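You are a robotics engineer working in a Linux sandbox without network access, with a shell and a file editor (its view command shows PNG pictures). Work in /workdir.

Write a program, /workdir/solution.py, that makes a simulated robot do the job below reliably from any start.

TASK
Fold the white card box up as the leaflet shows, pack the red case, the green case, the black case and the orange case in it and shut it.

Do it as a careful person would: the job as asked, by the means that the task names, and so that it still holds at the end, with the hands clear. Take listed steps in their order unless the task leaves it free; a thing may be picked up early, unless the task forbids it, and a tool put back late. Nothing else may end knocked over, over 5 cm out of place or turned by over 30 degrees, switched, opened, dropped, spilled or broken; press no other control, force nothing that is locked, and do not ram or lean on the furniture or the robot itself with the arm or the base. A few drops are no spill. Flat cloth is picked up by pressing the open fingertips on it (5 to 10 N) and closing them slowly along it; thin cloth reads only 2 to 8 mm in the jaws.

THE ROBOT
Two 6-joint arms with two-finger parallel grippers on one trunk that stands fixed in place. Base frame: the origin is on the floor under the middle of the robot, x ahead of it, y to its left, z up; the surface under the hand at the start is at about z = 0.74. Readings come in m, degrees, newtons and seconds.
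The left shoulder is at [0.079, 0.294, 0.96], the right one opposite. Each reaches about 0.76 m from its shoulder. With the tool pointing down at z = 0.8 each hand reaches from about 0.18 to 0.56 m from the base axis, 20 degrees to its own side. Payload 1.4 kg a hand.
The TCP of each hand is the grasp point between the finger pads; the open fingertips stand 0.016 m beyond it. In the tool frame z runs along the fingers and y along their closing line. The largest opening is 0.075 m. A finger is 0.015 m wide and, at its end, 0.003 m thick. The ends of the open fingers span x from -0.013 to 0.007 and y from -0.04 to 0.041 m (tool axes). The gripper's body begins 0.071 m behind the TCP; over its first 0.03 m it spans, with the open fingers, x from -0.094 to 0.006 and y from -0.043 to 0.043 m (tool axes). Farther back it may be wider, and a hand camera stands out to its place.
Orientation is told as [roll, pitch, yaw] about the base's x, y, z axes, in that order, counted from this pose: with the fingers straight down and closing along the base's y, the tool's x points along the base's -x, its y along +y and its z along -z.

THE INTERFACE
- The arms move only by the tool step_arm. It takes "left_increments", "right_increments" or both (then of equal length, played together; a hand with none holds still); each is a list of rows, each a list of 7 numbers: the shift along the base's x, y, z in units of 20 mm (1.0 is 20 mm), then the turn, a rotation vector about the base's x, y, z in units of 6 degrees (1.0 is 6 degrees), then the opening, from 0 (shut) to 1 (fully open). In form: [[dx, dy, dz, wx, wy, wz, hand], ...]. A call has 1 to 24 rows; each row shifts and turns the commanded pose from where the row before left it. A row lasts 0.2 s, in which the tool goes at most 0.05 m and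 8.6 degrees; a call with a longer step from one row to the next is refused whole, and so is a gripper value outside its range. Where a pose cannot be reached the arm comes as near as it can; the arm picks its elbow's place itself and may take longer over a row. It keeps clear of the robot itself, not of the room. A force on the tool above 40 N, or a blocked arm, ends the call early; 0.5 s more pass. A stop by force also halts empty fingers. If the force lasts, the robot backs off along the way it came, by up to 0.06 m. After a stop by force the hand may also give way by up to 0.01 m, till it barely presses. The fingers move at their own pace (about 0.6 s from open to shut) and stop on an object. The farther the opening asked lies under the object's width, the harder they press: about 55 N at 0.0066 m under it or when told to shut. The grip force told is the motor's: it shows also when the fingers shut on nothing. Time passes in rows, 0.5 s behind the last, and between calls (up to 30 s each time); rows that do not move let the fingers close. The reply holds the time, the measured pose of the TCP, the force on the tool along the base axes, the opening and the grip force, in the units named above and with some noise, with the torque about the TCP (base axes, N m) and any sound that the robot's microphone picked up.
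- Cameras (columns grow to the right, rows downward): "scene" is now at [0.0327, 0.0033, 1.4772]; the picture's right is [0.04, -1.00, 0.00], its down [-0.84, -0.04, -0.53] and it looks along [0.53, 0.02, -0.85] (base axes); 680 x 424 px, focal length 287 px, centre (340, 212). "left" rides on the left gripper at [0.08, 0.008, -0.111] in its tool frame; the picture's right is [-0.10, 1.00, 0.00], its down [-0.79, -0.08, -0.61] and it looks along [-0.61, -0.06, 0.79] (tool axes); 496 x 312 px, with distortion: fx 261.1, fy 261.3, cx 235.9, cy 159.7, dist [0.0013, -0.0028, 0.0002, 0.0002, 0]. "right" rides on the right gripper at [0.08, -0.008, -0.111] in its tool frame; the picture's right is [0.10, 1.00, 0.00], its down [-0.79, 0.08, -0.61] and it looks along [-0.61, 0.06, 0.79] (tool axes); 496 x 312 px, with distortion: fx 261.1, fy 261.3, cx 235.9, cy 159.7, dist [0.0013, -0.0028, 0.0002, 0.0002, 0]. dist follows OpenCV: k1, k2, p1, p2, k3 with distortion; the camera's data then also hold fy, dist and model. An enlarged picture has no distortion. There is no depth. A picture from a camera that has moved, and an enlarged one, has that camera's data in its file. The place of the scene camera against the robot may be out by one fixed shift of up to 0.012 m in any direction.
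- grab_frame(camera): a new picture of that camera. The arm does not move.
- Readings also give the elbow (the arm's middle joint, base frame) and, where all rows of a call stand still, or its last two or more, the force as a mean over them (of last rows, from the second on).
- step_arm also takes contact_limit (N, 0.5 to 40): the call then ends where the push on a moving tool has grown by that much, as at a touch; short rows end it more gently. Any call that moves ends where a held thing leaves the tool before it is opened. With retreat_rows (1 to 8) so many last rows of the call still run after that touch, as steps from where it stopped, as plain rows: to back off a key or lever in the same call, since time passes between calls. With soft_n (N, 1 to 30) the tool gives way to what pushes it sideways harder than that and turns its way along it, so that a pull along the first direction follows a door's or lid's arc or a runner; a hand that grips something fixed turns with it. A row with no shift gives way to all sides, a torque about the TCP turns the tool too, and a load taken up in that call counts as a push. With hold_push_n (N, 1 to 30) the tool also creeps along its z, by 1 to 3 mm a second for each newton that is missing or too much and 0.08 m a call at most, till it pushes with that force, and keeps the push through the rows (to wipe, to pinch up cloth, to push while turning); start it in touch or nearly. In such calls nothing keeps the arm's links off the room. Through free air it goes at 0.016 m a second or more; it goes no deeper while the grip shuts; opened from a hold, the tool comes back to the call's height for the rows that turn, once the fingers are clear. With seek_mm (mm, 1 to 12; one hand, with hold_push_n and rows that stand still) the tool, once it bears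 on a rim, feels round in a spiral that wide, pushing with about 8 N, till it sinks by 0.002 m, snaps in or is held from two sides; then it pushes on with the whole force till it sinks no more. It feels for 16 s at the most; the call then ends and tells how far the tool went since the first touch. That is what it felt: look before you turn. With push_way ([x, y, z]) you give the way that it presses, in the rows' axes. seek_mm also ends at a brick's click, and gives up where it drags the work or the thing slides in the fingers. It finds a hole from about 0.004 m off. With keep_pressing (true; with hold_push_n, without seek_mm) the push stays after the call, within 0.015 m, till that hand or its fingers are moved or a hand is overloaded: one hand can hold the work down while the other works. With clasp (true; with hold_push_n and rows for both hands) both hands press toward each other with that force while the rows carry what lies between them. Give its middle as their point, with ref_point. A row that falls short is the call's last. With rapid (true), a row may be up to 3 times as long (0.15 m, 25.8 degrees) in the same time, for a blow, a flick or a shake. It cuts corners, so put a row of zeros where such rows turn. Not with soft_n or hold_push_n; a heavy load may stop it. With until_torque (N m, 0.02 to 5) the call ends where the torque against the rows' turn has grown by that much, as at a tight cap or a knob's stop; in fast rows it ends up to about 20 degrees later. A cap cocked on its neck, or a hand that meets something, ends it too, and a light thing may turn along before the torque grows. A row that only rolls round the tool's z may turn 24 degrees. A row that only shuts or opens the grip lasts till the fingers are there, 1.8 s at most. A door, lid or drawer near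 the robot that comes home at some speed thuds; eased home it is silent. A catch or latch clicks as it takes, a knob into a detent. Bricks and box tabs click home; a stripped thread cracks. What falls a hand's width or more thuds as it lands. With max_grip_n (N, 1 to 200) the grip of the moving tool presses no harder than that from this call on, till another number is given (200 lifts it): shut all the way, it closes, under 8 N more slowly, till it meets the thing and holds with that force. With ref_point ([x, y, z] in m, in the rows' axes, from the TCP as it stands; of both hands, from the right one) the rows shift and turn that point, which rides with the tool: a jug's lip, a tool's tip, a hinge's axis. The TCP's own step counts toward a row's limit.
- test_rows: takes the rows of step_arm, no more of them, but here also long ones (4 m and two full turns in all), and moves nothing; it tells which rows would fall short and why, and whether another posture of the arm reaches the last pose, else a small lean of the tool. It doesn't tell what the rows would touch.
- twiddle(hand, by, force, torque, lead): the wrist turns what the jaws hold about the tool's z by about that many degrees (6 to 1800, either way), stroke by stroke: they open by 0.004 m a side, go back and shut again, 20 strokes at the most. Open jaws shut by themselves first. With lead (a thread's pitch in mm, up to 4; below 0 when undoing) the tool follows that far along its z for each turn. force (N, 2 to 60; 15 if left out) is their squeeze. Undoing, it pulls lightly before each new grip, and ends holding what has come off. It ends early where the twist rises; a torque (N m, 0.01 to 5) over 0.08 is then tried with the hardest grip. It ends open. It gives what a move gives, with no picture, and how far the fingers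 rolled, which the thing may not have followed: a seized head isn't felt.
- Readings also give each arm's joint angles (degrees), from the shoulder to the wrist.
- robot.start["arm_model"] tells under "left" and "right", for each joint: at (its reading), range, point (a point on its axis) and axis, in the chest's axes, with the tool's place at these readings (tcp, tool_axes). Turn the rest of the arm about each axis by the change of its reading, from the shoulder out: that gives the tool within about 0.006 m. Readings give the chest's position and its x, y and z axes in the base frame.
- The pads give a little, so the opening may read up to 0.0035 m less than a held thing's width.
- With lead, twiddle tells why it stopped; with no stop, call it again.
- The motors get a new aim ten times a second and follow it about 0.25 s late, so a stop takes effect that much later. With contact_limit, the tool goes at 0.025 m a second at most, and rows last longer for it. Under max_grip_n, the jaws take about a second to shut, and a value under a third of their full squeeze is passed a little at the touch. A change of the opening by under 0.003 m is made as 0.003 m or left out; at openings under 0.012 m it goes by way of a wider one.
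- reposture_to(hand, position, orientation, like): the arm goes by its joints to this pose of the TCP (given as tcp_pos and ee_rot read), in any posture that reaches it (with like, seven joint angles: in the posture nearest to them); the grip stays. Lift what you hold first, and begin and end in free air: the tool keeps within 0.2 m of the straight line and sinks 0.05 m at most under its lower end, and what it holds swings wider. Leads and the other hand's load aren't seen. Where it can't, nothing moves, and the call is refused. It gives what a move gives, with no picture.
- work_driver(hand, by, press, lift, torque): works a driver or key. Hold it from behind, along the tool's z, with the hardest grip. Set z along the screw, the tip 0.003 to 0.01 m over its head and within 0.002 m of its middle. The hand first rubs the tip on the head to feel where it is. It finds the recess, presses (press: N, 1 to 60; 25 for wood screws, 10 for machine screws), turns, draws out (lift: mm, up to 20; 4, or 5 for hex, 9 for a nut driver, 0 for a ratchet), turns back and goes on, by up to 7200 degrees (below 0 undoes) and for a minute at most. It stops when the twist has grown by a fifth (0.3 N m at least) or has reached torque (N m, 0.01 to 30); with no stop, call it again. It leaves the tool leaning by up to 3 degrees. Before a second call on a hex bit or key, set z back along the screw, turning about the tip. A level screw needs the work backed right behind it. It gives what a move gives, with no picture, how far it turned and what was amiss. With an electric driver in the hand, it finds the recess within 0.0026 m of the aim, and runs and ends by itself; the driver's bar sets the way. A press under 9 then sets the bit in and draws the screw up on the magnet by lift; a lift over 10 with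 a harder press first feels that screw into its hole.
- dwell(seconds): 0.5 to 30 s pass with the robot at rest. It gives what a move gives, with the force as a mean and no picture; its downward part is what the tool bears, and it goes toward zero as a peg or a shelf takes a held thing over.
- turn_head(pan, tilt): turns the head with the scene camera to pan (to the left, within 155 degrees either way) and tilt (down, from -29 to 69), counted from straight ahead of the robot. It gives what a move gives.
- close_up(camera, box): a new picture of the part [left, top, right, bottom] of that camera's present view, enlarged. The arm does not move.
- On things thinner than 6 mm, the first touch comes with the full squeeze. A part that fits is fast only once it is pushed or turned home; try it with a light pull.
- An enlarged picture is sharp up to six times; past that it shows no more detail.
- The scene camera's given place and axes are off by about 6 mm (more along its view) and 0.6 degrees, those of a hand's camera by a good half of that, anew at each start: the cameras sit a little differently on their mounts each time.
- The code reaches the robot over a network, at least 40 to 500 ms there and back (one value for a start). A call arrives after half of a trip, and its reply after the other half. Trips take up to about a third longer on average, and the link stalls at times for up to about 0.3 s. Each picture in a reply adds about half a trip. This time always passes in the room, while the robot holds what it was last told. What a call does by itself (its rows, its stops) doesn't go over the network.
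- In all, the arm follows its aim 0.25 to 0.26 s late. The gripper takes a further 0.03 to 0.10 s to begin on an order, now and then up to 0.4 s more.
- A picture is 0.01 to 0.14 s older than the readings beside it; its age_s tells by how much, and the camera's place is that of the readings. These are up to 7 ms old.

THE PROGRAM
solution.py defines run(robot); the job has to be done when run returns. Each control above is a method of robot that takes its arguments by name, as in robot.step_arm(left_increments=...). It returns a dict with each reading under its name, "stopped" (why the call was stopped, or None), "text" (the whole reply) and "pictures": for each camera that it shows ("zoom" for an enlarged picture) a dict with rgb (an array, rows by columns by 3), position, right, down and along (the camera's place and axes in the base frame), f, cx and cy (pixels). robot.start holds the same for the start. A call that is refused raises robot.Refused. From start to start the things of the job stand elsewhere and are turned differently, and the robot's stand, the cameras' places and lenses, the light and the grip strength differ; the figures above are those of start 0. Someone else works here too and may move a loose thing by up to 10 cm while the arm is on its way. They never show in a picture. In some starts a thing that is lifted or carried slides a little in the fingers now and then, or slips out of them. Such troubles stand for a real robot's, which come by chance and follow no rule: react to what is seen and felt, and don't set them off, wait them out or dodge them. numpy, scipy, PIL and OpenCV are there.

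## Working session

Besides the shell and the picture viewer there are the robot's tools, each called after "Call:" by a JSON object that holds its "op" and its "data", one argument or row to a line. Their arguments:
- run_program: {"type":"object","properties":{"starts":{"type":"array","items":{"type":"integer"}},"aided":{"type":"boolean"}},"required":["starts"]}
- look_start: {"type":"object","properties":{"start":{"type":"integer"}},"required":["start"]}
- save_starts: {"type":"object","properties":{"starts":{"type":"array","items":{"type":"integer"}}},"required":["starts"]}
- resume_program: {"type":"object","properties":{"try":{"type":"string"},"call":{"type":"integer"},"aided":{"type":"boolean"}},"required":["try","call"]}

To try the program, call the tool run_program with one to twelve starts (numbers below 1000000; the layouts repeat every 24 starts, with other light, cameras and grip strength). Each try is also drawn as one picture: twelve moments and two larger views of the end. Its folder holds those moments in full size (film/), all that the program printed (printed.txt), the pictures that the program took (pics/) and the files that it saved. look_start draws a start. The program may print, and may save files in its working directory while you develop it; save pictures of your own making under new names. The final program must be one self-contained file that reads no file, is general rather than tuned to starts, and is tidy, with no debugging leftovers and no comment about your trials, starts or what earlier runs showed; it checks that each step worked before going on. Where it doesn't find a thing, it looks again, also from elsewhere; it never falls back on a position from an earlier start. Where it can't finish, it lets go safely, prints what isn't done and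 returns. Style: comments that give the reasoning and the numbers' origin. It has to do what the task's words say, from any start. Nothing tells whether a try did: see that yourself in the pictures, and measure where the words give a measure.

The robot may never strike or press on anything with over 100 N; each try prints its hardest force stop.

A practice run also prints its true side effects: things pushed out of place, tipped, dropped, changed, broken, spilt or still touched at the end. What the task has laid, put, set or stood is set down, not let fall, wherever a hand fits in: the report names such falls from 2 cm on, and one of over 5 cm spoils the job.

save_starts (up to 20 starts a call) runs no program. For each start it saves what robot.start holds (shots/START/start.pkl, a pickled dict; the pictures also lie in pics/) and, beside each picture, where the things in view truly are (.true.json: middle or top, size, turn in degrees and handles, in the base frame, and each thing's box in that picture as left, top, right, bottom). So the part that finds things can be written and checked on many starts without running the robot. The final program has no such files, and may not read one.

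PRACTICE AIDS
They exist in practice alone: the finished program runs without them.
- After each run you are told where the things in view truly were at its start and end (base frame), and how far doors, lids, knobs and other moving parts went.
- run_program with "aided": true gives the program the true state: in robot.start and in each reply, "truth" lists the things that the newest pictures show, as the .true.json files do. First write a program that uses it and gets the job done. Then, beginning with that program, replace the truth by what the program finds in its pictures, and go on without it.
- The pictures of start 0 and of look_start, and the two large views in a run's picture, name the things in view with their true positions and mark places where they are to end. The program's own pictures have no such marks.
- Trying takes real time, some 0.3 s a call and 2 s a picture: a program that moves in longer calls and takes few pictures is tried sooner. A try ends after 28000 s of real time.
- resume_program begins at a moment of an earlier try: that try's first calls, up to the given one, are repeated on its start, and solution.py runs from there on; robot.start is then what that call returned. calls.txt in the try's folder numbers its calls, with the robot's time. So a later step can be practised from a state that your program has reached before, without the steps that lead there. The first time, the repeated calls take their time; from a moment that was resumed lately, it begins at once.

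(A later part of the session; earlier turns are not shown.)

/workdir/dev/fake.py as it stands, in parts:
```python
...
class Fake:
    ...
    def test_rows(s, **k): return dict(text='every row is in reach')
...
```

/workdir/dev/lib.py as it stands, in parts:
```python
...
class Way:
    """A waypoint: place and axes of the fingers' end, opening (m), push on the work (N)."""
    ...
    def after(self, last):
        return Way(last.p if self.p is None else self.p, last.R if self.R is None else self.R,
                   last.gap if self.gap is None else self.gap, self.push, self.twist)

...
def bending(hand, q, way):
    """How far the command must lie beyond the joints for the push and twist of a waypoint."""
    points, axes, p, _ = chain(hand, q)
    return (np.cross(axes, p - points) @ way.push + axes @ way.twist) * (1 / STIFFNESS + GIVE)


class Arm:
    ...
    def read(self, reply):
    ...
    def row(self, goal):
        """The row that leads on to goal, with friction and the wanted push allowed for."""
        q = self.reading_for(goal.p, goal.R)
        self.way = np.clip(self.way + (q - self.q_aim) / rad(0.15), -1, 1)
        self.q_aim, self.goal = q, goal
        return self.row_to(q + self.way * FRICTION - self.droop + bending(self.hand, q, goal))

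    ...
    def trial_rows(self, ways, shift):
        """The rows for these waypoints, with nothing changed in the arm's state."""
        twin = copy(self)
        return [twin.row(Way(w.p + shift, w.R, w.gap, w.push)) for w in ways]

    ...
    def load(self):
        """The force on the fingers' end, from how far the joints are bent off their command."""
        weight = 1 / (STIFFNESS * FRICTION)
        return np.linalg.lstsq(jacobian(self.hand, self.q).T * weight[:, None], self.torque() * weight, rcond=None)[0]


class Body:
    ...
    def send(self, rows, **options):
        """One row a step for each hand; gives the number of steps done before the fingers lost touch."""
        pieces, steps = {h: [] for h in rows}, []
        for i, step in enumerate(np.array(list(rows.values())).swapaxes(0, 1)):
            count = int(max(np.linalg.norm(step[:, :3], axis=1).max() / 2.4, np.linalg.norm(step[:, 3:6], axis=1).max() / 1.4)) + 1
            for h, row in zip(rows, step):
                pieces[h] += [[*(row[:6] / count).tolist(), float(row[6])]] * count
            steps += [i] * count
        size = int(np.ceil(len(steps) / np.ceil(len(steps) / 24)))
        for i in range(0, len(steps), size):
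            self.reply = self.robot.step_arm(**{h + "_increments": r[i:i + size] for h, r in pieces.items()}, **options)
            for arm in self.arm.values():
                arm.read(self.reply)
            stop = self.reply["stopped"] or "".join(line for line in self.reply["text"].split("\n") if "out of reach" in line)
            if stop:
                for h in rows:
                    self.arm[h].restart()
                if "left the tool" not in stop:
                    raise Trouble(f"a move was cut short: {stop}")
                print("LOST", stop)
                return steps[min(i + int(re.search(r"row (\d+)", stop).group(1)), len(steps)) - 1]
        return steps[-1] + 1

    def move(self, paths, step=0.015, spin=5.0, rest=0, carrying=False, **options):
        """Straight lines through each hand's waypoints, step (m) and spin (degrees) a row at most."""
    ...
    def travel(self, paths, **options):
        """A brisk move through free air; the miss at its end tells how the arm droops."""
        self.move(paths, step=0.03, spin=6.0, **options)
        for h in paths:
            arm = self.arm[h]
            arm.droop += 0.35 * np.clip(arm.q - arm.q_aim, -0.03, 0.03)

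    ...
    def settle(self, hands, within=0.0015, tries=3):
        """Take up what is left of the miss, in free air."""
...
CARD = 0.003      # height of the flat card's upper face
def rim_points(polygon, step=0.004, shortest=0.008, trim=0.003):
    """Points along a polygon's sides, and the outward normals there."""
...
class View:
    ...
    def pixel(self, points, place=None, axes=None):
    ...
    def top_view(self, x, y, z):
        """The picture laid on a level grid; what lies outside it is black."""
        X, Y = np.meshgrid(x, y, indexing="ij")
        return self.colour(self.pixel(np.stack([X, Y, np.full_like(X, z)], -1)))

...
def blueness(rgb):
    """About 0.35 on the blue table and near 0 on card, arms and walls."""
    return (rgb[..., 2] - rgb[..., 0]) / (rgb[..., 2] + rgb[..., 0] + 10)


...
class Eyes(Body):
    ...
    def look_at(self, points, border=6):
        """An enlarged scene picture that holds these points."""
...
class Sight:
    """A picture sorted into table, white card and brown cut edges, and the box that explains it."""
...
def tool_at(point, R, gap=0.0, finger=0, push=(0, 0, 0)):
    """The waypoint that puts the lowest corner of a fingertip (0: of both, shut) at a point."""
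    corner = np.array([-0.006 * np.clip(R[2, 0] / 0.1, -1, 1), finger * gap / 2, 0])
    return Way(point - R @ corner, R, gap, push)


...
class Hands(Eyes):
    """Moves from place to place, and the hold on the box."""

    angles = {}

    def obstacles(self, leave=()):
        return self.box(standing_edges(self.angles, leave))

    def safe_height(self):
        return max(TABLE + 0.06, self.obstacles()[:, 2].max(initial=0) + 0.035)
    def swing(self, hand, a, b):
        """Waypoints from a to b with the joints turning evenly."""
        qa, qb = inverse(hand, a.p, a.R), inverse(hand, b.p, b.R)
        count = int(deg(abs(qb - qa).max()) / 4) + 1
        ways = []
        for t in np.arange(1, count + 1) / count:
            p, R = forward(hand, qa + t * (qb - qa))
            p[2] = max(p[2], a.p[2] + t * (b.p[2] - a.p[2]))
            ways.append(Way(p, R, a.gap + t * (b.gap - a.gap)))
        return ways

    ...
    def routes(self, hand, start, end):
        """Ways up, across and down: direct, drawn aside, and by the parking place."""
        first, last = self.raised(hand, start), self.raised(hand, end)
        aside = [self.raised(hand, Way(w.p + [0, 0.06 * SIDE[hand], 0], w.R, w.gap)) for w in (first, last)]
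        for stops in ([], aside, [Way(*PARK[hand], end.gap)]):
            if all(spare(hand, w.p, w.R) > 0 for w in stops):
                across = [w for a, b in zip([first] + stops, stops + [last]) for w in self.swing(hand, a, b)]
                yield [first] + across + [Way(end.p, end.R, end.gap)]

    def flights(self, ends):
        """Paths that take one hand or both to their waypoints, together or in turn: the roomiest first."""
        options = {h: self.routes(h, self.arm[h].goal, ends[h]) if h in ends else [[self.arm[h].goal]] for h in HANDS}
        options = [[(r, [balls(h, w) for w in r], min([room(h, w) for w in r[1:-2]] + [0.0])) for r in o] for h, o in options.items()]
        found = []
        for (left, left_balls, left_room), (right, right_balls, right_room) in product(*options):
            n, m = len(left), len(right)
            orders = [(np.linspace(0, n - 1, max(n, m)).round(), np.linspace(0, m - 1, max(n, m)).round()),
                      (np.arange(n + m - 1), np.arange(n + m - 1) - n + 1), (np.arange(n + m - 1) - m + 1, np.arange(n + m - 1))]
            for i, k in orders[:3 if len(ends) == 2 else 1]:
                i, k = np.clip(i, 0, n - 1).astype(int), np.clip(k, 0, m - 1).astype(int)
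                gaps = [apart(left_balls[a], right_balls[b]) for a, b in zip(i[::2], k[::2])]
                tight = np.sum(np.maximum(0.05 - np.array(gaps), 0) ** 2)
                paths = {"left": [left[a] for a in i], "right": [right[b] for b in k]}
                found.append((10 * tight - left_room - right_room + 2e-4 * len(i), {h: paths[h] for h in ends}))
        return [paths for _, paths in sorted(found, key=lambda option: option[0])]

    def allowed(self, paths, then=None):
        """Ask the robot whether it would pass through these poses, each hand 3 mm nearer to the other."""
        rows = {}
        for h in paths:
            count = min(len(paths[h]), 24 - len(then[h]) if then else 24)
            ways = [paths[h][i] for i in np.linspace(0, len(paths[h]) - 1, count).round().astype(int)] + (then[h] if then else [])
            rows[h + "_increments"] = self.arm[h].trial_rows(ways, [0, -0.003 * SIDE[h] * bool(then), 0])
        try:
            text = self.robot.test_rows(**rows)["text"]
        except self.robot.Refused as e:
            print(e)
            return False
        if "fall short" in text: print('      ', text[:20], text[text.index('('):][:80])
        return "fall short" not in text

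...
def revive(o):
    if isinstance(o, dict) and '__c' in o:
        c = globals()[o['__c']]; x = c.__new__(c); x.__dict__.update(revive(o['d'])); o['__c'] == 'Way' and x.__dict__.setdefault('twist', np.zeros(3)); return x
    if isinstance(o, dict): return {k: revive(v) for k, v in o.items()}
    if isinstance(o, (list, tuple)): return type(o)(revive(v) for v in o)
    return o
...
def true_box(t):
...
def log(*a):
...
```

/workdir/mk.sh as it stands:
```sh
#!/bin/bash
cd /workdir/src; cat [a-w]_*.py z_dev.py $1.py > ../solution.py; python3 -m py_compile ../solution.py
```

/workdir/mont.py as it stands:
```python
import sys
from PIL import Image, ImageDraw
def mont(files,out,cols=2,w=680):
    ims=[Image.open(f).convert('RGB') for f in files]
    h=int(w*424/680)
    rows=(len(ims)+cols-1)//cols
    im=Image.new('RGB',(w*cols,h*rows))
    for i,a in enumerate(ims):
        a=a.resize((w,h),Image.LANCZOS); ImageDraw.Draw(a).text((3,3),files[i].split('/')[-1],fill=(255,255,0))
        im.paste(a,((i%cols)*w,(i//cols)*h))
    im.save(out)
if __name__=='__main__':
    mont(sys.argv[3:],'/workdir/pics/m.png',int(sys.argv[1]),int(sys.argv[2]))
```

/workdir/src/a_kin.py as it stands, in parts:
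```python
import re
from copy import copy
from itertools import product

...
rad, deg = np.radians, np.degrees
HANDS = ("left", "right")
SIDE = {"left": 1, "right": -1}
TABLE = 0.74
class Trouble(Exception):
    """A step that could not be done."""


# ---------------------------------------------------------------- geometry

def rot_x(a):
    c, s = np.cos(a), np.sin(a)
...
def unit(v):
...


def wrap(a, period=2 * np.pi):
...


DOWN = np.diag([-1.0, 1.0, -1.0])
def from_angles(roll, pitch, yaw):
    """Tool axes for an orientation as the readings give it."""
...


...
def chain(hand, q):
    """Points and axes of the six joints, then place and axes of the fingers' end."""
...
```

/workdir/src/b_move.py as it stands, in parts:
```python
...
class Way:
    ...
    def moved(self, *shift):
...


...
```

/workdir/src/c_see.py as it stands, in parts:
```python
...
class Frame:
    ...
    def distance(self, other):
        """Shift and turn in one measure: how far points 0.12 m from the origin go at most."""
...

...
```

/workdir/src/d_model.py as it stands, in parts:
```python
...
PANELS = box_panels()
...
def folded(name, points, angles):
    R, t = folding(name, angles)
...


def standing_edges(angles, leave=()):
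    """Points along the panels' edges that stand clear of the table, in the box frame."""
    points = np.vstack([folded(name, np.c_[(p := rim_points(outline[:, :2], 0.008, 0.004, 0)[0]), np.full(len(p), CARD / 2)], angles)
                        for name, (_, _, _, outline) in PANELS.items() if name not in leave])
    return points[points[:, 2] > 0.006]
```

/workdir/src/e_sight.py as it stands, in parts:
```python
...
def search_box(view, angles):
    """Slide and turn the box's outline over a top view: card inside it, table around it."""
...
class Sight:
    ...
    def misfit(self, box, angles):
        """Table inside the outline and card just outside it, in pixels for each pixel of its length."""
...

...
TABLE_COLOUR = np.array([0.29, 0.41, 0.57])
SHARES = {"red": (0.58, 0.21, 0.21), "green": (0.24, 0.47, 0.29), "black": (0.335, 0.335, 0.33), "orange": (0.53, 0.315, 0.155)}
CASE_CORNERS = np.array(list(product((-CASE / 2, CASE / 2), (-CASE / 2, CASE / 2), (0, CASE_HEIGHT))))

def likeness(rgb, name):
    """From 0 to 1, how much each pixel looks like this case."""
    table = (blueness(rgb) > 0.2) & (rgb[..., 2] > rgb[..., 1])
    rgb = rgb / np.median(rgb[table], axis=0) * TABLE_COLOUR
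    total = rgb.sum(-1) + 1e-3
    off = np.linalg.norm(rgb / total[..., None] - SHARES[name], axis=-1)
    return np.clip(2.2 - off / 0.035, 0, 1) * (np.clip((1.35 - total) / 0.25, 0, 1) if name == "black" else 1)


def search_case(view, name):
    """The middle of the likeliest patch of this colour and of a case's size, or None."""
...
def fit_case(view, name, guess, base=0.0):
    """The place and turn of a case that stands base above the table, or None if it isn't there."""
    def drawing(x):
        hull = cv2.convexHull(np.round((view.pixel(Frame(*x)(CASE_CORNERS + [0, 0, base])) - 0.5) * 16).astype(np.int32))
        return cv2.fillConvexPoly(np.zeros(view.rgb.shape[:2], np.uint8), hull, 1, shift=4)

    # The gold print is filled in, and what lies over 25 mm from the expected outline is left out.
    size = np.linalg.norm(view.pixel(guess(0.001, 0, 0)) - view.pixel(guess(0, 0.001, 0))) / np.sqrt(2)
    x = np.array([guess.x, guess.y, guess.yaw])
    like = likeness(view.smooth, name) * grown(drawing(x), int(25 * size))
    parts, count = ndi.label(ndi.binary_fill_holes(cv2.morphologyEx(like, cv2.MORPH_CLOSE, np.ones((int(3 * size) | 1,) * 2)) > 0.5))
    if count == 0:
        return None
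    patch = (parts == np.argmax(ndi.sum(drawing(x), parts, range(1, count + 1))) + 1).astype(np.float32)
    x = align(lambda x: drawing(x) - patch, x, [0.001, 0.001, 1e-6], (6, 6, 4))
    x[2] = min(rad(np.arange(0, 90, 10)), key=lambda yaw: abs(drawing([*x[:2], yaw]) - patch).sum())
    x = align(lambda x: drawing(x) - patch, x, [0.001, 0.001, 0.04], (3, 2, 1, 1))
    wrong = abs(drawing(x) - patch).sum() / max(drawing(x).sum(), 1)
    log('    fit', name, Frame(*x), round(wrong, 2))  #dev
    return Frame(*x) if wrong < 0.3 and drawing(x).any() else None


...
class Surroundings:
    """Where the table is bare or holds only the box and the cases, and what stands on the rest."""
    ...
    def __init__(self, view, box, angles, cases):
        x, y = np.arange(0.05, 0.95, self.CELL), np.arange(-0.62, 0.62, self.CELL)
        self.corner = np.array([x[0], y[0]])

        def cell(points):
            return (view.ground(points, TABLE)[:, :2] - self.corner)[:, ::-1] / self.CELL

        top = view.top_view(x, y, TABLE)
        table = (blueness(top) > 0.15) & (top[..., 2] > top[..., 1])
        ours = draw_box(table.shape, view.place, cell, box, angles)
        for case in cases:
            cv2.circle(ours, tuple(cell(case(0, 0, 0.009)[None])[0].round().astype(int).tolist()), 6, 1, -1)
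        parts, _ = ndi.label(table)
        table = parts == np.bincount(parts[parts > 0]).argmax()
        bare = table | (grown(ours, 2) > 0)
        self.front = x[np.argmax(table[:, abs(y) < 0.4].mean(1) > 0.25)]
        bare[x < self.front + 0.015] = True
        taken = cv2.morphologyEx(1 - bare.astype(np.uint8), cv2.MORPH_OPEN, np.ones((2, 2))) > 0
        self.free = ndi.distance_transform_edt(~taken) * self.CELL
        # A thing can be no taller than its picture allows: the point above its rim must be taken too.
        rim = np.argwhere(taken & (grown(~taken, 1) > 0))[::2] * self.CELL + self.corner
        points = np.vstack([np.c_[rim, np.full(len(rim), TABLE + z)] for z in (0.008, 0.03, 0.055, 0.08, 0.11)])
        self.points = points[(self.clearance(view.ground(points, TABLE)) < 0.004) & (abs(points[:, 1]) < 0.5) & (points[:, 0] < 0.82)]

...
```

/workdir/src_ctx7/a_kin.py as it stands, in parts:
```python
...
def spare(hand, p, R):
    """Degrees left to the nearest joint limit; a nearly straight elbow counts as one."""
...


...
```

```bash
cd /workdir; cat > src/g_plan.py <<'E'


# ---------------------------------------------------------------- keeping clear

PARK = {h: Way((0.27, 0.40 * SIDE[h], 0.93), DOWN) for h in HANDS}   # out of the head camera's way
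NOTHING = np.zeros((0, 3))


def other(hand):
    return HANDS[hand == "left"]


def apart(a, b):
    """The least distance between two sets of balls."""
    return (np.linalg.norm(a[0][:, :, None] - b[0][:, None], axis=3) - a[1][:, None] - b[1]).min()


def finger_room(way, points):
    """About how far the nearest of these points is from the hand, by the gripper's given sizes."""
    if len(points) == 0:
        return 1.0
    x, y, z = ((points - way.p) @ way.R).T
    y, back = abs(y) - way.gap / 2, -z
    thickness = np.interp(back, [0, 0.028, 0.08], [0.002, 0.007, 0.025])
    finger = np.max([z, x - 0.007, (-0.005 - back - x) * 0.7, -0.09 - x, y - thickness, -y], axis=0)
    body = np.max([0.085 - back, x - 0.01, -0.096 - x, y - 0.04], axis=0)
    camera = np.linalg.norm(np.c_[x - 0.08, y + way.gap / 2, z + 0.127], axis=1) - 0.026
    return min(finger.min(), body.min(), camera.min())


def tool_at(point, R, gap=0.0, finger=0, push=(0, 0, 0)):
    """The waypoint that puts the lowest corner of a fingertip (0: of both, shut) at a point."""
    corner = np.array([-0.006 * np.clip(R[2, 0] / 0.1, -1, 1), finger * gap / 2, 0])
    return Way(point - R @ corner, R, gap, push)


def best_of(options):
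    """The rest of the option whose first entry, a score, is highest and above zero."""
    score, *choice = max(options, key=lambda option: option[0], default=(0,))
    if score <= 0:
        raise Trouble("there is no room for the hands")
    return choice


class Hands(Eyes):
    """Moves from place to place, and the hold on the box."""

    def __init__(self, robot):
        super().__init__(robot)
        self.box, self.angles, self.cases, self.around = None, dict.fromkeys(PANELS, 0.0), {}, None
        self.wary = 0.0     # margin added for a place that the box has yet to be brought to

    def balls(self, hand, *ways):
        """Centres and radii of balls round the arm at these waypoints, the fingers' ends left out.

        There are two sets of centres: the true pose, and the command, which lies beyond it under
        a push. The robot's own check for self-contact goes by the command.
        """
        arm, true, told, radii = self.arm[hand], [], [], []
        for way in ways:
            g = way.gap * 500
            on_tool = np.array([(-45, 0, -112, 50), (-45, 0, -150, 38), (80, 0, -127, 24), (35, 0, -125, 14)] + [
                ball for s in (1, -1) for ball in
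                [(-10, s * (g + 3), -25, 16), (-22, s * (g + 8), -55, 28), (-40, s * (g + 8), -95, 32)]]) / 1000
            q = arm.joints(way.p, way.R)
            for found, angles, shift in ((true, q + arm.offset, arm.shift), (told, q + bending(hand, q, way.push), 0)):
                joints, _, p, R = chain(hand, angles)
                found.append(np.vstack([p + on_tool[:, :3] @ R.T, LINK_BALLS[:, :6] @ joints]) + shift)
            radii.append(np.r_[on_tool[:, 3], LINK_BALLS[:, 6]])
        return np.array([np.vstack(true), np.vstack(told)]), np.concatenate(radii)

    def room(self, hand, ways, points=NOTHING):
        """The least margin (m) to joint limits, the robot's plate, the table, the wall and these points."""
        least = min(self.arm[hand].spare(w.p, w.R) - 2 for w in ways) * 0.002
        for way in ways:
            if least < self.wary:
                break
            centres, radii = self.balls(hand, way)
            plate = np.hypot(np.maximum(centres[..., 0] - 0.155, 0), np.maximum(centres[..., 2] - 0.895, 0)) - radii
            table = (centres[0, :, 2] - radii)[:4] - TABLE - 0.025
            wall = 0.52 - centres[0, :, 1] - radii
            least = min(least, plate.min(), table.min(), wall.min(), finger_room(way, points) + self.wary)
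        return least - self.wary

    def obstacles(self, leave=()):
        """Points on what stands up of the box, and on the other things near it."""
        near = self.around.points[np.linalg.norm(self.around.points - self.box.origin, axis=1) < 0.42]
        return np.vstack([self.box(standing_edges(self.angles, leave)), near])

    def swing(self, hand, a, b):
        """Waypoints from a to b with the joints turning evenly."""
        arm = self.arm[hand]
        qa, qb = arm.joints(a.p, a.R), arm.joints(b.p, b.R)
        if qa is None or qb is None:
            return [b]
        count = int(deg(abs(qb - qa).max()) / 4) + 1
        ways = []
        for t in np.arange(1, count + 1) / count:
            p, R = arm.true(qa + t * (qb - qa))
            p[2] = max(p[2], a.p[2] + t * (b.p[2] - a.p[2]))
            ways.append(Way(p, R, a.gap + t * (b.gap - a.gap)))
        return ways

    def raised(self, hand, way):
        """The same pose, above the box and the other things; drawn in if the arm is too short."""
        height = TABLE + max(0.085, standing_edges(self.angles)[:, 2].max(initial=0) + 0.035)
        p = np.r_[way.p[:2], max(way.p[2], height)]
        for _ in range(20):
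            if self.arm[hand].spare(p, way.R) > 1:
                break
            p = p + 0.005 * unit([0.06 - p[0], 0.3 * SIDE[hand] - p[1], 0])
        return Way(p, way.R, way.gap)

    def routes(self, hand, start, end):
        """Ways up, across and down: direct, drawn aside, and by the parking place."""
        first, last = self.raised(hand, start), self.raised(hand, end)
        aside = [self.raised(hand, w.moved(0, 0.06 * SIDE[hand], 0)) for w in (first, last)]
        for stops in ([], aside, [PARK[hand].after(end)]):
            if all(self.arm[hand].spare(w.p, w.R) > 0 for w in stops):
                across = [w for a, b in zip([first] + stops, stops + [last]) for w in self.swing(hand, a, b)]
                yield [first] + across + [end.moved(0, 0, 0)]

    def flights(self, ends):
        """Paths that take one hand or both to their waypoints, together or in turn: the roomiest first."""
        options = {h: self.routes(h, self.arm[h].goal, ends[h]) if h in ends else [[self.arm[h].goal]] for h in HANDS}
        options = [[(route, [self.balls(h, w) for w in route], min([self.room(h, [w]) for w in route[1:-2:2]] + [0.0]))
                    for route in routes if all(self.arm[h].joints(w.p, w.R) is not None for w in route)]
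                   for h, routes in options.items()]
        found = []
        for (left, left_balls, left_room), (right, right_balls, right_room) in product(*options):
            n, m = len(left), len(right)
            orders = [(np.linspace(0, n - 1, max(n, m)).round(), np.linspace(0, m - 1, max(n, m)).round()),
                      (np.arange(n + m - 1), np.arange(n + m - 1) - n + 1), (np.arange(n + m - 1) - m + 1, np.arange(n + m - 1))]
            for i, k in orders[:3 if len(ends) == 2 else 1]:
                i, k = np.clip(i, 0, n - 1).astype(int), np.clip(k, 0, m - 1).astype(int)
                gaps = [apart(left_balls[a], right_balls[b]) for a, b in zip(i[::2], k[::2])]
                tight = np.sum(np.maximum(0.05 - np.array(gaps), 0) ** 2)
                paths = {"left": [left[a] for a in i], "right": [right[b] for b in k]}
                found.append((10 * tight - left_room - right_room + 2e-4 * len(i), {h: paths[h] for h in ends}))
        return [paths for _, paths in sorted(found, key=lambda option: option[0])]

    def allowed(self, paths, then):
        """Ask the robot whether it would pass through these poses, each hand a little nearer to the other."""
        rows = {}
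        try:
            for h, path in paths.items():
                count = min(len(path), 24 - len(then.get(h, [])))
                ways = [path[i] for i in np.linspace(0, len(path) - 1, count).round().astype(int)] + then.get(h, [])
                rows[h + "_increments"] = self.arm[h].trial_rows(ways, [0, -(0.003 + self.wary) * SIDE[h] * bool(then), 0])
            text = self.robot.test_rows(**rows)["text"]
        except (self.robot.Refused, Trouble) as refusal:
            text = f"fall short: {refusal}"
        if "fall short" in text: log('      ', text[:200].replace('\n', ' '))  #dev
        return "fall short" not in text

    def flight(self, ends, then={}, tries=8):
        """The first of the flights that the robot allows, along with the work that is to follow; or None."""
        return next((paths for paths in self.flights(ends)[:tries] if self.allowed(paths, then)), None)

    def fly(self, ends):
        paths = self.flight(ends)
        if paths is None:
            raise Trouble("there is no free way for the arms")
        self.travel(paths)

    def park(self, hands=HANDS):
        ends = {h: PARK[h].after(self.arm[h].goal) for h in hands if np.linalg.norm(self.arm[h].goal.p - PARK[h].p) > 0.02}
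        if ends:
            self.fly(ends)

    def holds(self, hand, spots, work, force):
        """Poses for pressing on one of these spots, with scores: the farther from the other hand's work the better."""
        points, busy = self.obstacles(), self.balls(other(hand), *work)
        for (rank, spot), yaw, roll, pitch in product(enumerate(spots), range(-120, 121, 30), (-35, -20, 0, 20, 35), (-25, -12, 0, 15)):
            way = tool_at(self.box(*spot, CARD), from_angles(roll, pitch, yaw), push=(0, 0, -force))
            margin = min(self.room(hand, [way], points), 0.015, way.p[0] - self.around.front - 0.015)
            if margin > 0:
                gap = apart(self.balls(hand, way), busy) - self.wary
                yield min(margin, gap) + 0.05 * min(gap, 0.05) - 2e-5 * np.hypot(roll, pitch) - 0.001 * rank, way

    def confirm(self, options):
        """The best of the options (score, tool, work, hold) that the robot itself would go through."""
        for score, tool, work, hold in sorted(options, key=lambda option: -option[0])[:10]:
            if score > 0:
                ends = {tool.hand: work[0].moved(0, 0, 0.01), other(tool.hand): hold.moved(0, 0, 0.012)}
                paths = self.flight(ends, {tool.hand: work, other(tool.hand): [hold] * len(work)}, 2)
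                if paths:
                    return Plan(tool, work, hold, paths)
        raise Trouble("there is no room for the hands")

    def check_box(self):
        """Has the box stayed where it was seen? If not, the table shows inside its outline."""
        view = self.look_at(self.box(extent(self.angles)))
        showing = Sight(view).misfit(self.box, self.angles)[0]
        log('  check', round(showing, 2))  #dev
        if showing > 1.5:
            raise Moved("the box has been moved")

    def take_hold(self, plan):
        """Both hands to the work; one then presses the box on the table with its shut fingers."""
        hand = other(plan.tool.hand)
        self.travel(plan.paths)
        self.settle([hand])
        self.check_box()
        self.move({hand: [plan.hold.moved(0, 0, 0), plan.hold]}, step=0.005)

    def let_go(self, hand):
        self.move({hand: [Way(), self.arm[hand].goal.moved(0, 0, 0.01)]})
E
python3 - <<'E'
import re
p='/workdir/src/g_plan.py'; s=open(p).read()
s=s.replace('''NOTHING = np.zeros((0, 3))
''','''NOTHING = np.zeros((0, 3))
# Balls along the upper arm, forearm and wrist: shares of the six joints' points, then the radius.
LINK_BALLS = np.array([[0, .4, .6, 0, 0, 0, .04], [0, 0, 1, 0, 0, 0, .05], [0, 0, .8, .2, 0, 0, .04],
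                       [0, 0, .6, .4, 0, 0, .04], [0, 0, .4, .6, 0, 0, .045], [0, 0, .2, .8, 0, 0, .055],
                       [0, 0, 0, 1, 0, 0, .055], [0, 0, 0, .5, .5, 0, .055], [0, 0, 0, 0, 1, 0, .055]])
# One hand's tool and its key waypoints, the other hand's hold, and the flight that takes both there.
Plan = namedtuple("Plan", "tool work hold paths")
''')
open(p,'w').write(s)
p='/workdir/src/a_kin.py'; s=open(p).read()
s=s.replace("import re\n","import re\nfrom collections import namedtuple\n")
s=s.replace('''    """A step that could not be done."""
''','''    """A step that could not be done."""


class Moved(Trouble):
    """A thing is no longer where it was seen."""
''')
open(p,'w').write(s)
p='/workdir/src/d_model.py'; s=open(p).read()
s=s.replace('''def standing_edges(angles, leave=()):
    """Points along the panels' edges that stand clear of the table, in the box frame."""
    points = np.vstack([folded(name, np.c_[(p := rim_points(outline[:, :2], 0.008, 0.004, 0)[0]), np.full(len(p), CARD / 2)], angles)
                        for name, (_, _, _, outline) in PANELS.items() if name not in leave])
    return points[points[:, 2] > 0.006]''','''EDGES = {name: np.insert(rim_points(panel[3][:, :2], 0.008, 0.004, 0)[0], 2, CARD / 2, axis=1) for name, panel in PANELS.items()}


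def extent(angles, leave=()):
    """Points along the panels' edges, in the box frame."""
    return np.vstack([folded(name, points, angles) for name, points in EDGES.items() if name not in leave])


def standing_edges(angles, leave=()):
    points = extent(angles, leave)
    return points[points[:, 2] > 0.006]''')
open(p,'w').write(s)
E
mkdir -p hold; mv src/h_fold.py src/i_ears.py src/j_carry.py src/k_wall.py src/l_lid.py hold/
./mk.sh x0; cp solution.py dev/lib.py
cat > dev/t_see.py <<'E'
import sys,time,pickle,glob; sys.path.insert(0,'/workdir/dev')
import lib
from lib import *
lib.log=lambda *a:None
ims=[]
for s in (0,1,2,3,4,5,6,7,9,10):
    d=f'/workdir/runs/084_start{s}/'
    L=lambda n: revive(pickle.load(open(d+n+'.pkl','rb')))
    D=L('full'); v=D['view']; b=D['box']; ang=dict.fromkeys(PANELS,0.)
    tb=true_box(D['truth'])[0]
    t0=time.time(); f=search_box(v,ang); t1=time.time()
    out=f'{s} box {f.distance(b)*1000:.0f} {t1-t0:.1f}s'
    cases=[]
    for n in SHARES:
        tr=[o for o in D['truth'] if o['name']==n+' case'][0]
        g=search_case(v,n)
        if g is None: out+=f' | {n} none'; continue
        c=fit_case(L(n)['view'],n,g)
        if c is None: out+=f' | {n} nofit {g}'; continue
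        cases.append(c)
        e=b.origin[:2]-tb.origin[:2]
        out+=f" | {n[0]} {(c.x-tr['centre'][0]-e[0])*1000:.1f} {(c.y-tr['centre'][1]-e[1])*1000:.1f} {deg(wrap(c.yaw-rad(tr['yaw']),np.pi/2)):.0f}"
    t0=time.time(); S=Surroundings(v,b,ang,cases); out+=f' front {S.front:.3f} pts {len(S.points)} {time.time()-t0:.1f}s'
    print(out)
    x,y=np.arange(0.1,0.9,.002),np.arange(-.6,.6,.002)
    im=v.top_view(x,y,TABLE).astype(np.uint8).copy()
    for p in S.points: cv2.circle(im,(int((p[1]+.6)/.002),int((p[0]-.1)/.002)),2,(255,int((p[2]-TABLE)/.11*255),0),-1)
    cv2.line(im,(0,int((S.front-.1)/.002)),(600,int((S.front-.1)/.002)),(255,0,255),1)
    Image.fromarray(im[::-1,::-1]).save(f'/tmp/s{s}.png')
E
python3 dev/t_see.py && python3 mont.py 4 480 /tmp/s{0,1,2,3,4,5,6,7,9,10}.png
```

```text
0 box 4 0.4s | r -12.1 -5.5 6 | g -13.1 -1.3 1 | black nofit (0.4720, -0.1680, 0.0) | o 13.2 -5.1 5 front 0.210 pts 1060 0.0s
1 box 4 0.4s | r -2.3 -1.1 3 | g -5.0 -0.5 2 | b 8.9 -2.7 5 | o 5.6 2.1 1 front 0.265 pts 786 0.0s
2 box 2 0.4s | r 0.0 -0.3 2 | g 0.3 1.1 4 | b 4.1 -0.7 1 | o 1.0 0.9 0 front 0.265 pts 475 0.0s
3 box 5 0.3s | r 3.2 1.7 2 | g 2.1 -1.5 -1 | b 3.5 -1.5 -4 | o 1.1 0.9 -0 front 0.215 pts 649 0.0s
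4 box 5 0.4s | r -1.5 -1.3 -0 | g -2.7 -0.1 2 | b 6.9 1.3 4 | o 5.3 1.6 -1 front 0.260 pts 626 0.0s
5 box 6 0.4s | r 0.9 0.3 2 | g 0.5 0.0 -1 | b 4.7 -1.1 0 | o 1.3 0.0 0 front 0.230 pts 612 0.0s
6 box 2 0.4s | r 6.3 2.9 0 | g 6.2 -3.5 -3 | b -3.8 -0.5 2 | o -3.4 1.0 -2 front 0.185 pts 758 0.0s
7 box 2 0.4s | r -3.2 0.9 4 | g -4.0 0.1 -2 | black nofit (0.4780, -0.2960, 0.0) | o 6.4 -3.9 -1 front 0.215 pts 711 0.0s
9 box 3 0.4s | r 4.2 0.4 -3 | g 3.3 -0.8 -0 | b 3.6 0.8 -2 | o -1.2 -1.2 -2 front 0.320 pts 678 0.0s
10 box 2 0.4s | r 1.6 -0.3 4 | g 2.5 0.7 0 | b 3.4 -0.5 -4 | o -2.0 0.7 2 front 0.320 pts 512 0.0s
```

View /workdir/pics/m.png

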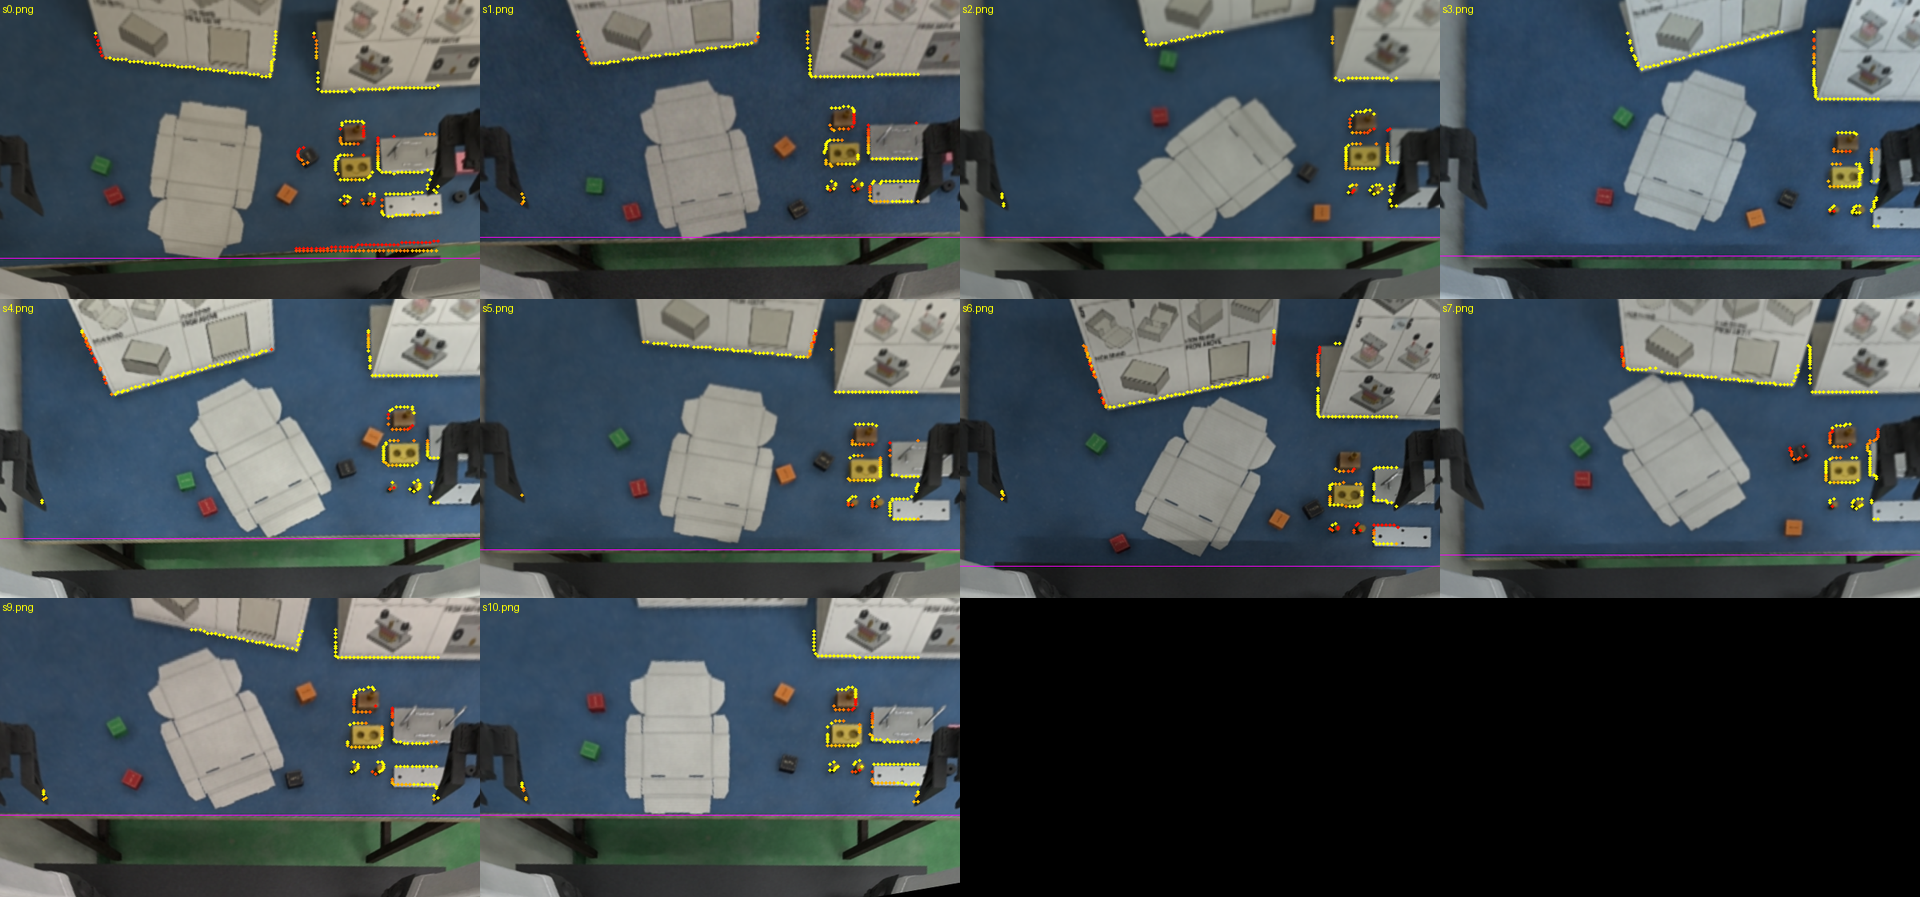

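```bash
cd /workdir; cat > dev/t_blk.py <<'E'
import sys,time,pickle,glob; sys.path.insert(0,'/workdir/dev')
import lib
from lib import *
lib.log=print
for s in (0,1,4,7,9,6):
    d=f'/workdir/runs/084_start{s}/'
    L=lambda n: revive(pickle.load(open(d+n+'.pkl','rb')))
    v=L('full')['view']; z=L('black')['view']
    g=search_case(v,'black'); c=fit_case(z,'black',g)
    like=likeness(z.smooth,'black')
    uv=z.pixel(g(0,0,.01)).astype(int); r=90
    sl=np.s_[max(uv[1]-r,0):uv[1]+r,max(uv[0]-r,0):uv[0]+r]
    Image.fromarray(np.hstack([np.clip(z.rgb[sl]*1.8,0,255).astype(np.uint8),np.dstack([like[sl]*255]*3).astype(np.uint8)])).save(f'/tmp/s{s}.png')
    rgb=z.smooth; table = (blueness(rgb) > 0.2) & (rgb[..., 2] > rgb[..., 1]); n=rgb / np.median(rgb[table], axis=0) * TABLE_COLOUR
    p=n[uv[1]-25:uv[1]+25,uv[0]-25:uv[0]+25].reshape(-1,3); print(s,np.median(p/p.sum(1)[:,None],0).round(3).tolist(),np.percentile(p.sum(1),[10,50,90]))
E
python3 dev/t_blk.py && python3 mont.py 3 500 /tmp/s{0,1,4,7,9,6}.png
```

```text
    black 0.92 0.472 -0.168
    fit black (0.4757, -0.1709, 46.1) 0.33
0 [0.32, 0.324, 0.357] [0.68 0.72 1.48]
    black 0.88 0.334 -0.192
    fit black (0.3350, -0.1935, 34.1) 0.21
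1 [0.323, 0.324, 0.356] [0.66 0.71 1.48]
    black 0.99 0.44 -0.262
    fit black (0.4409, -0.2623, 21.1) 0.24
4 [0.319, 0.324, 0.359] [0.63 0.68 1.25]
    black 0.99 0.478 -0.296
    fit black (0.4828, -0.2992, 34.0) 0.35
7 [0.317, 0.325, 0.359] [0.64 0.68 1.4 ]
    black 0.94 0.408 -0.134
    fit black (0.4115, -0.1349, 10.1) 0.26
9 [0.318, 0.322, 0.361] [0.67 0.71 1.28]
    black 0.97 0.332 -0.28
    fit black (0.3326, -0.2805, 33.4) 0.21
6 [0.316, 0.324, 0.363] [0.61 0.66 1.52]
```

View /workdir/pics/m.png

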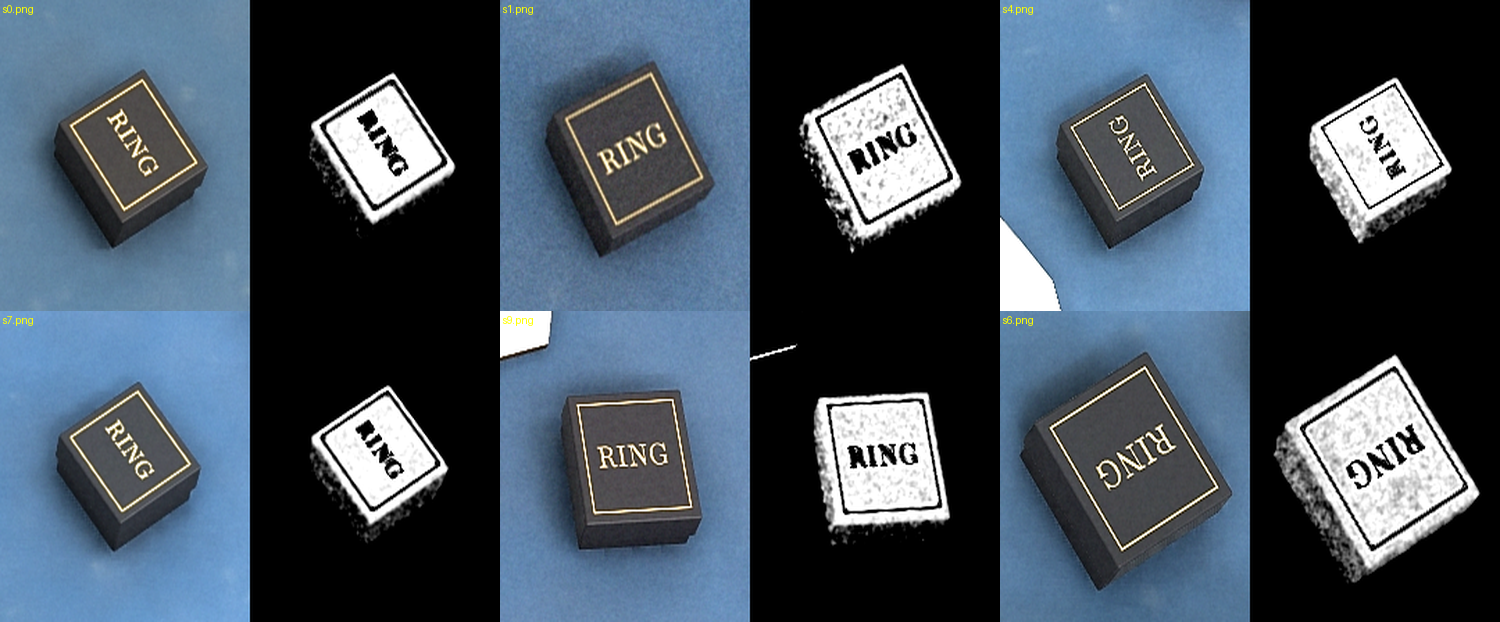

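```bash
cd /workdir; sed -i 's/"black": (0.335, 0.335, 0.33)/"black": (0.305, 0.32, 0.375)/' src/e_sight.py; sed -i 's/(abs(points\[:, 1\]) < 0.5)/(abs(points[:, 1] + 0.02) < 0.48)/' src/e_sight.py; ./mk.sh x0; cp solution.py dev/lib.py
cat > dev/t_blk.py <<'E'
import sys,time,pickle,glob; sys.path.insert(0,'/workdir/dev')
import lib
from lib import *
for s in (0,1,2,3,4,5,6,7,9,10):
  d=f'/workdir/runs/084_start{s}/'; out=[]; row=[]
  lib.log=lambda *a: out.append(a[-1] if a[0].strip()=='fit' else a[2])
  L=lambda n: revive(pickle.load(open(d+n+'.pkl','rb')))
  for n in SHARES:
    v=L('full')['view']; z=L(n)['view']
    g=search_case(v,n); c=fit_case(z,n,g)
    like=likeness(z.smooth,n)
    uv=z.pixel(g(0,0,.01)).astype(int); r=80
    sl=np.s_[max(uv[1]-r,0):uv[1]+r,max(uv[0]-r,0):uv[0]+r]
    row.append(np.hstack([np.clip(z.rgb[sl]*1.4,0,255).astype(np.uint8),np.dstack([like[sl]*255]*3).astype(np.uint8)]))
  print(s,*out); Image.fromarray(np.hstack(row)).save(f'/tmp/s{s}.png')
E
python3 dev/t_blk.py && python3 mont.py 2 900 /tmp/s{0,1,2,4,7,6}.png
```

```text
0 0.92 0.13 1.0 0.12 0.72 0.94 0.12Traceback (most recent call last):
  File "/workdir/dev/t_blk.py", line 15, in <module>
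    print(s,*out); Image.fromarray(np.hstack(row)).save(f'/tmp/s{s}.png')
                                   ~~~~~~~~~^^^^^
    return _nx.concatenate(arrs, 1, dtype=dtype, casting=casting)
           ~~~~~~~~~~~~~~~^^^^^^^^^^^^^^^^^^^^^^^^^^^^^^^^^^^^^^^
ValueError: all the input array dimensions except for the concatenation axis must match exactly, but along dimension 0, the array at index 0 has size 160 and the array at index 2 has size 126
```

View /workdir/pics/m.png

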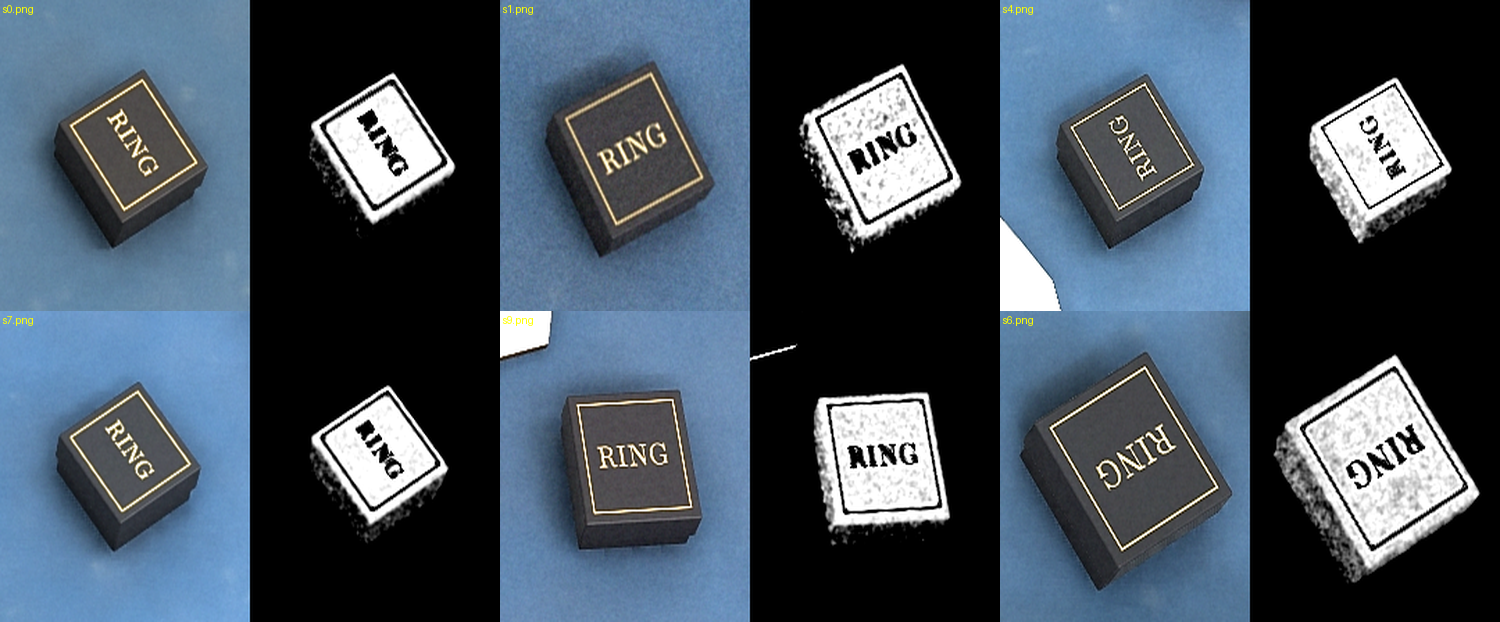

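```bash
cd /workdir; python3 - <<'E'
p='/workdir/src/e_sight.py'; s=open(p).read()
s=s.replace('"black": (0.305, 0.32, 0.375)','"black": (0.33, 0.33, 0.34)')
s=s.replace('''def likeness(rgb, name):
    """From 0 to 1, how much each pixel looks like this case."""''','''def likeness(rgb, name, tint=0.0):
    """From 0 to 1, how much each pixel looks like this case; its sides take a tint from the table."""''')
s=s.replace('''    off = np.linalg.norm(rgb / total[..., None] - SHARES[name], axis=-1)
''','''    off, bluer = rgb / total[..., None] - SHARES[name], TABLE_COLOUR / TABLE_COLOUR.sum() - SHARES[name]
    off = np.linalg.norm(off - np.clip(off @ bluer / (bluer @ bluer), 0, tint)[..., None] * bluer, axis=-1)
''')
s=s.replace("like = likeness(view.smooth, name) *","like = likeness(view.smooth, name, 0.25) *")
open(p,'w').write(s)
E
./mk.sh x0; cp solution.py dev/lib.py; sed -i 's/like=likeness(z.smooth,n)/like=likeness(z.smooth,n,.25)/; s/uv=z.pixel(g(0,0,.01)).astype(int); r=80/uv=np.clip(z.pixel(g(0,0,.01)).astype(int),80,[590,340]); r=80/' dev/t_blk.py
python3 dev/t_blk.py && python3 mont.py 2 900 /tmp/s{0,1,2,4,7,6}.png
```

```text
0 0.92 0.09 1.0 0.08 0.92 0.13 0.94 0.08
1 0.87 0.09 1.0 0.08 0.86 0.11 0.99 0.08
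2 0.9 0.09 0.99 0.08 0.99 0.11 1.0 0.09
3 0.95 0.09 0.99 0.08 0.95 0.11 1.0 0.08
4 0.89 0.07 0.98 0.06 0.99 0.12 0.88 0.06
5 0.87 0.09 0.98 0.06 0.92 0.09 1.0 0.08
6 0.92 0.08 1.0 0.07 0.98 0.09 0.97 0.05
7 0.95 0.1 0.99 0.09 0.99 0.13 0.99 0.08
9 0.92 0.1 0.98 0.06 0.95 0.11 0.99 0.09
10 0.93 0.11 1.0 0.08 0.92 0.1 0.91 0.08
```

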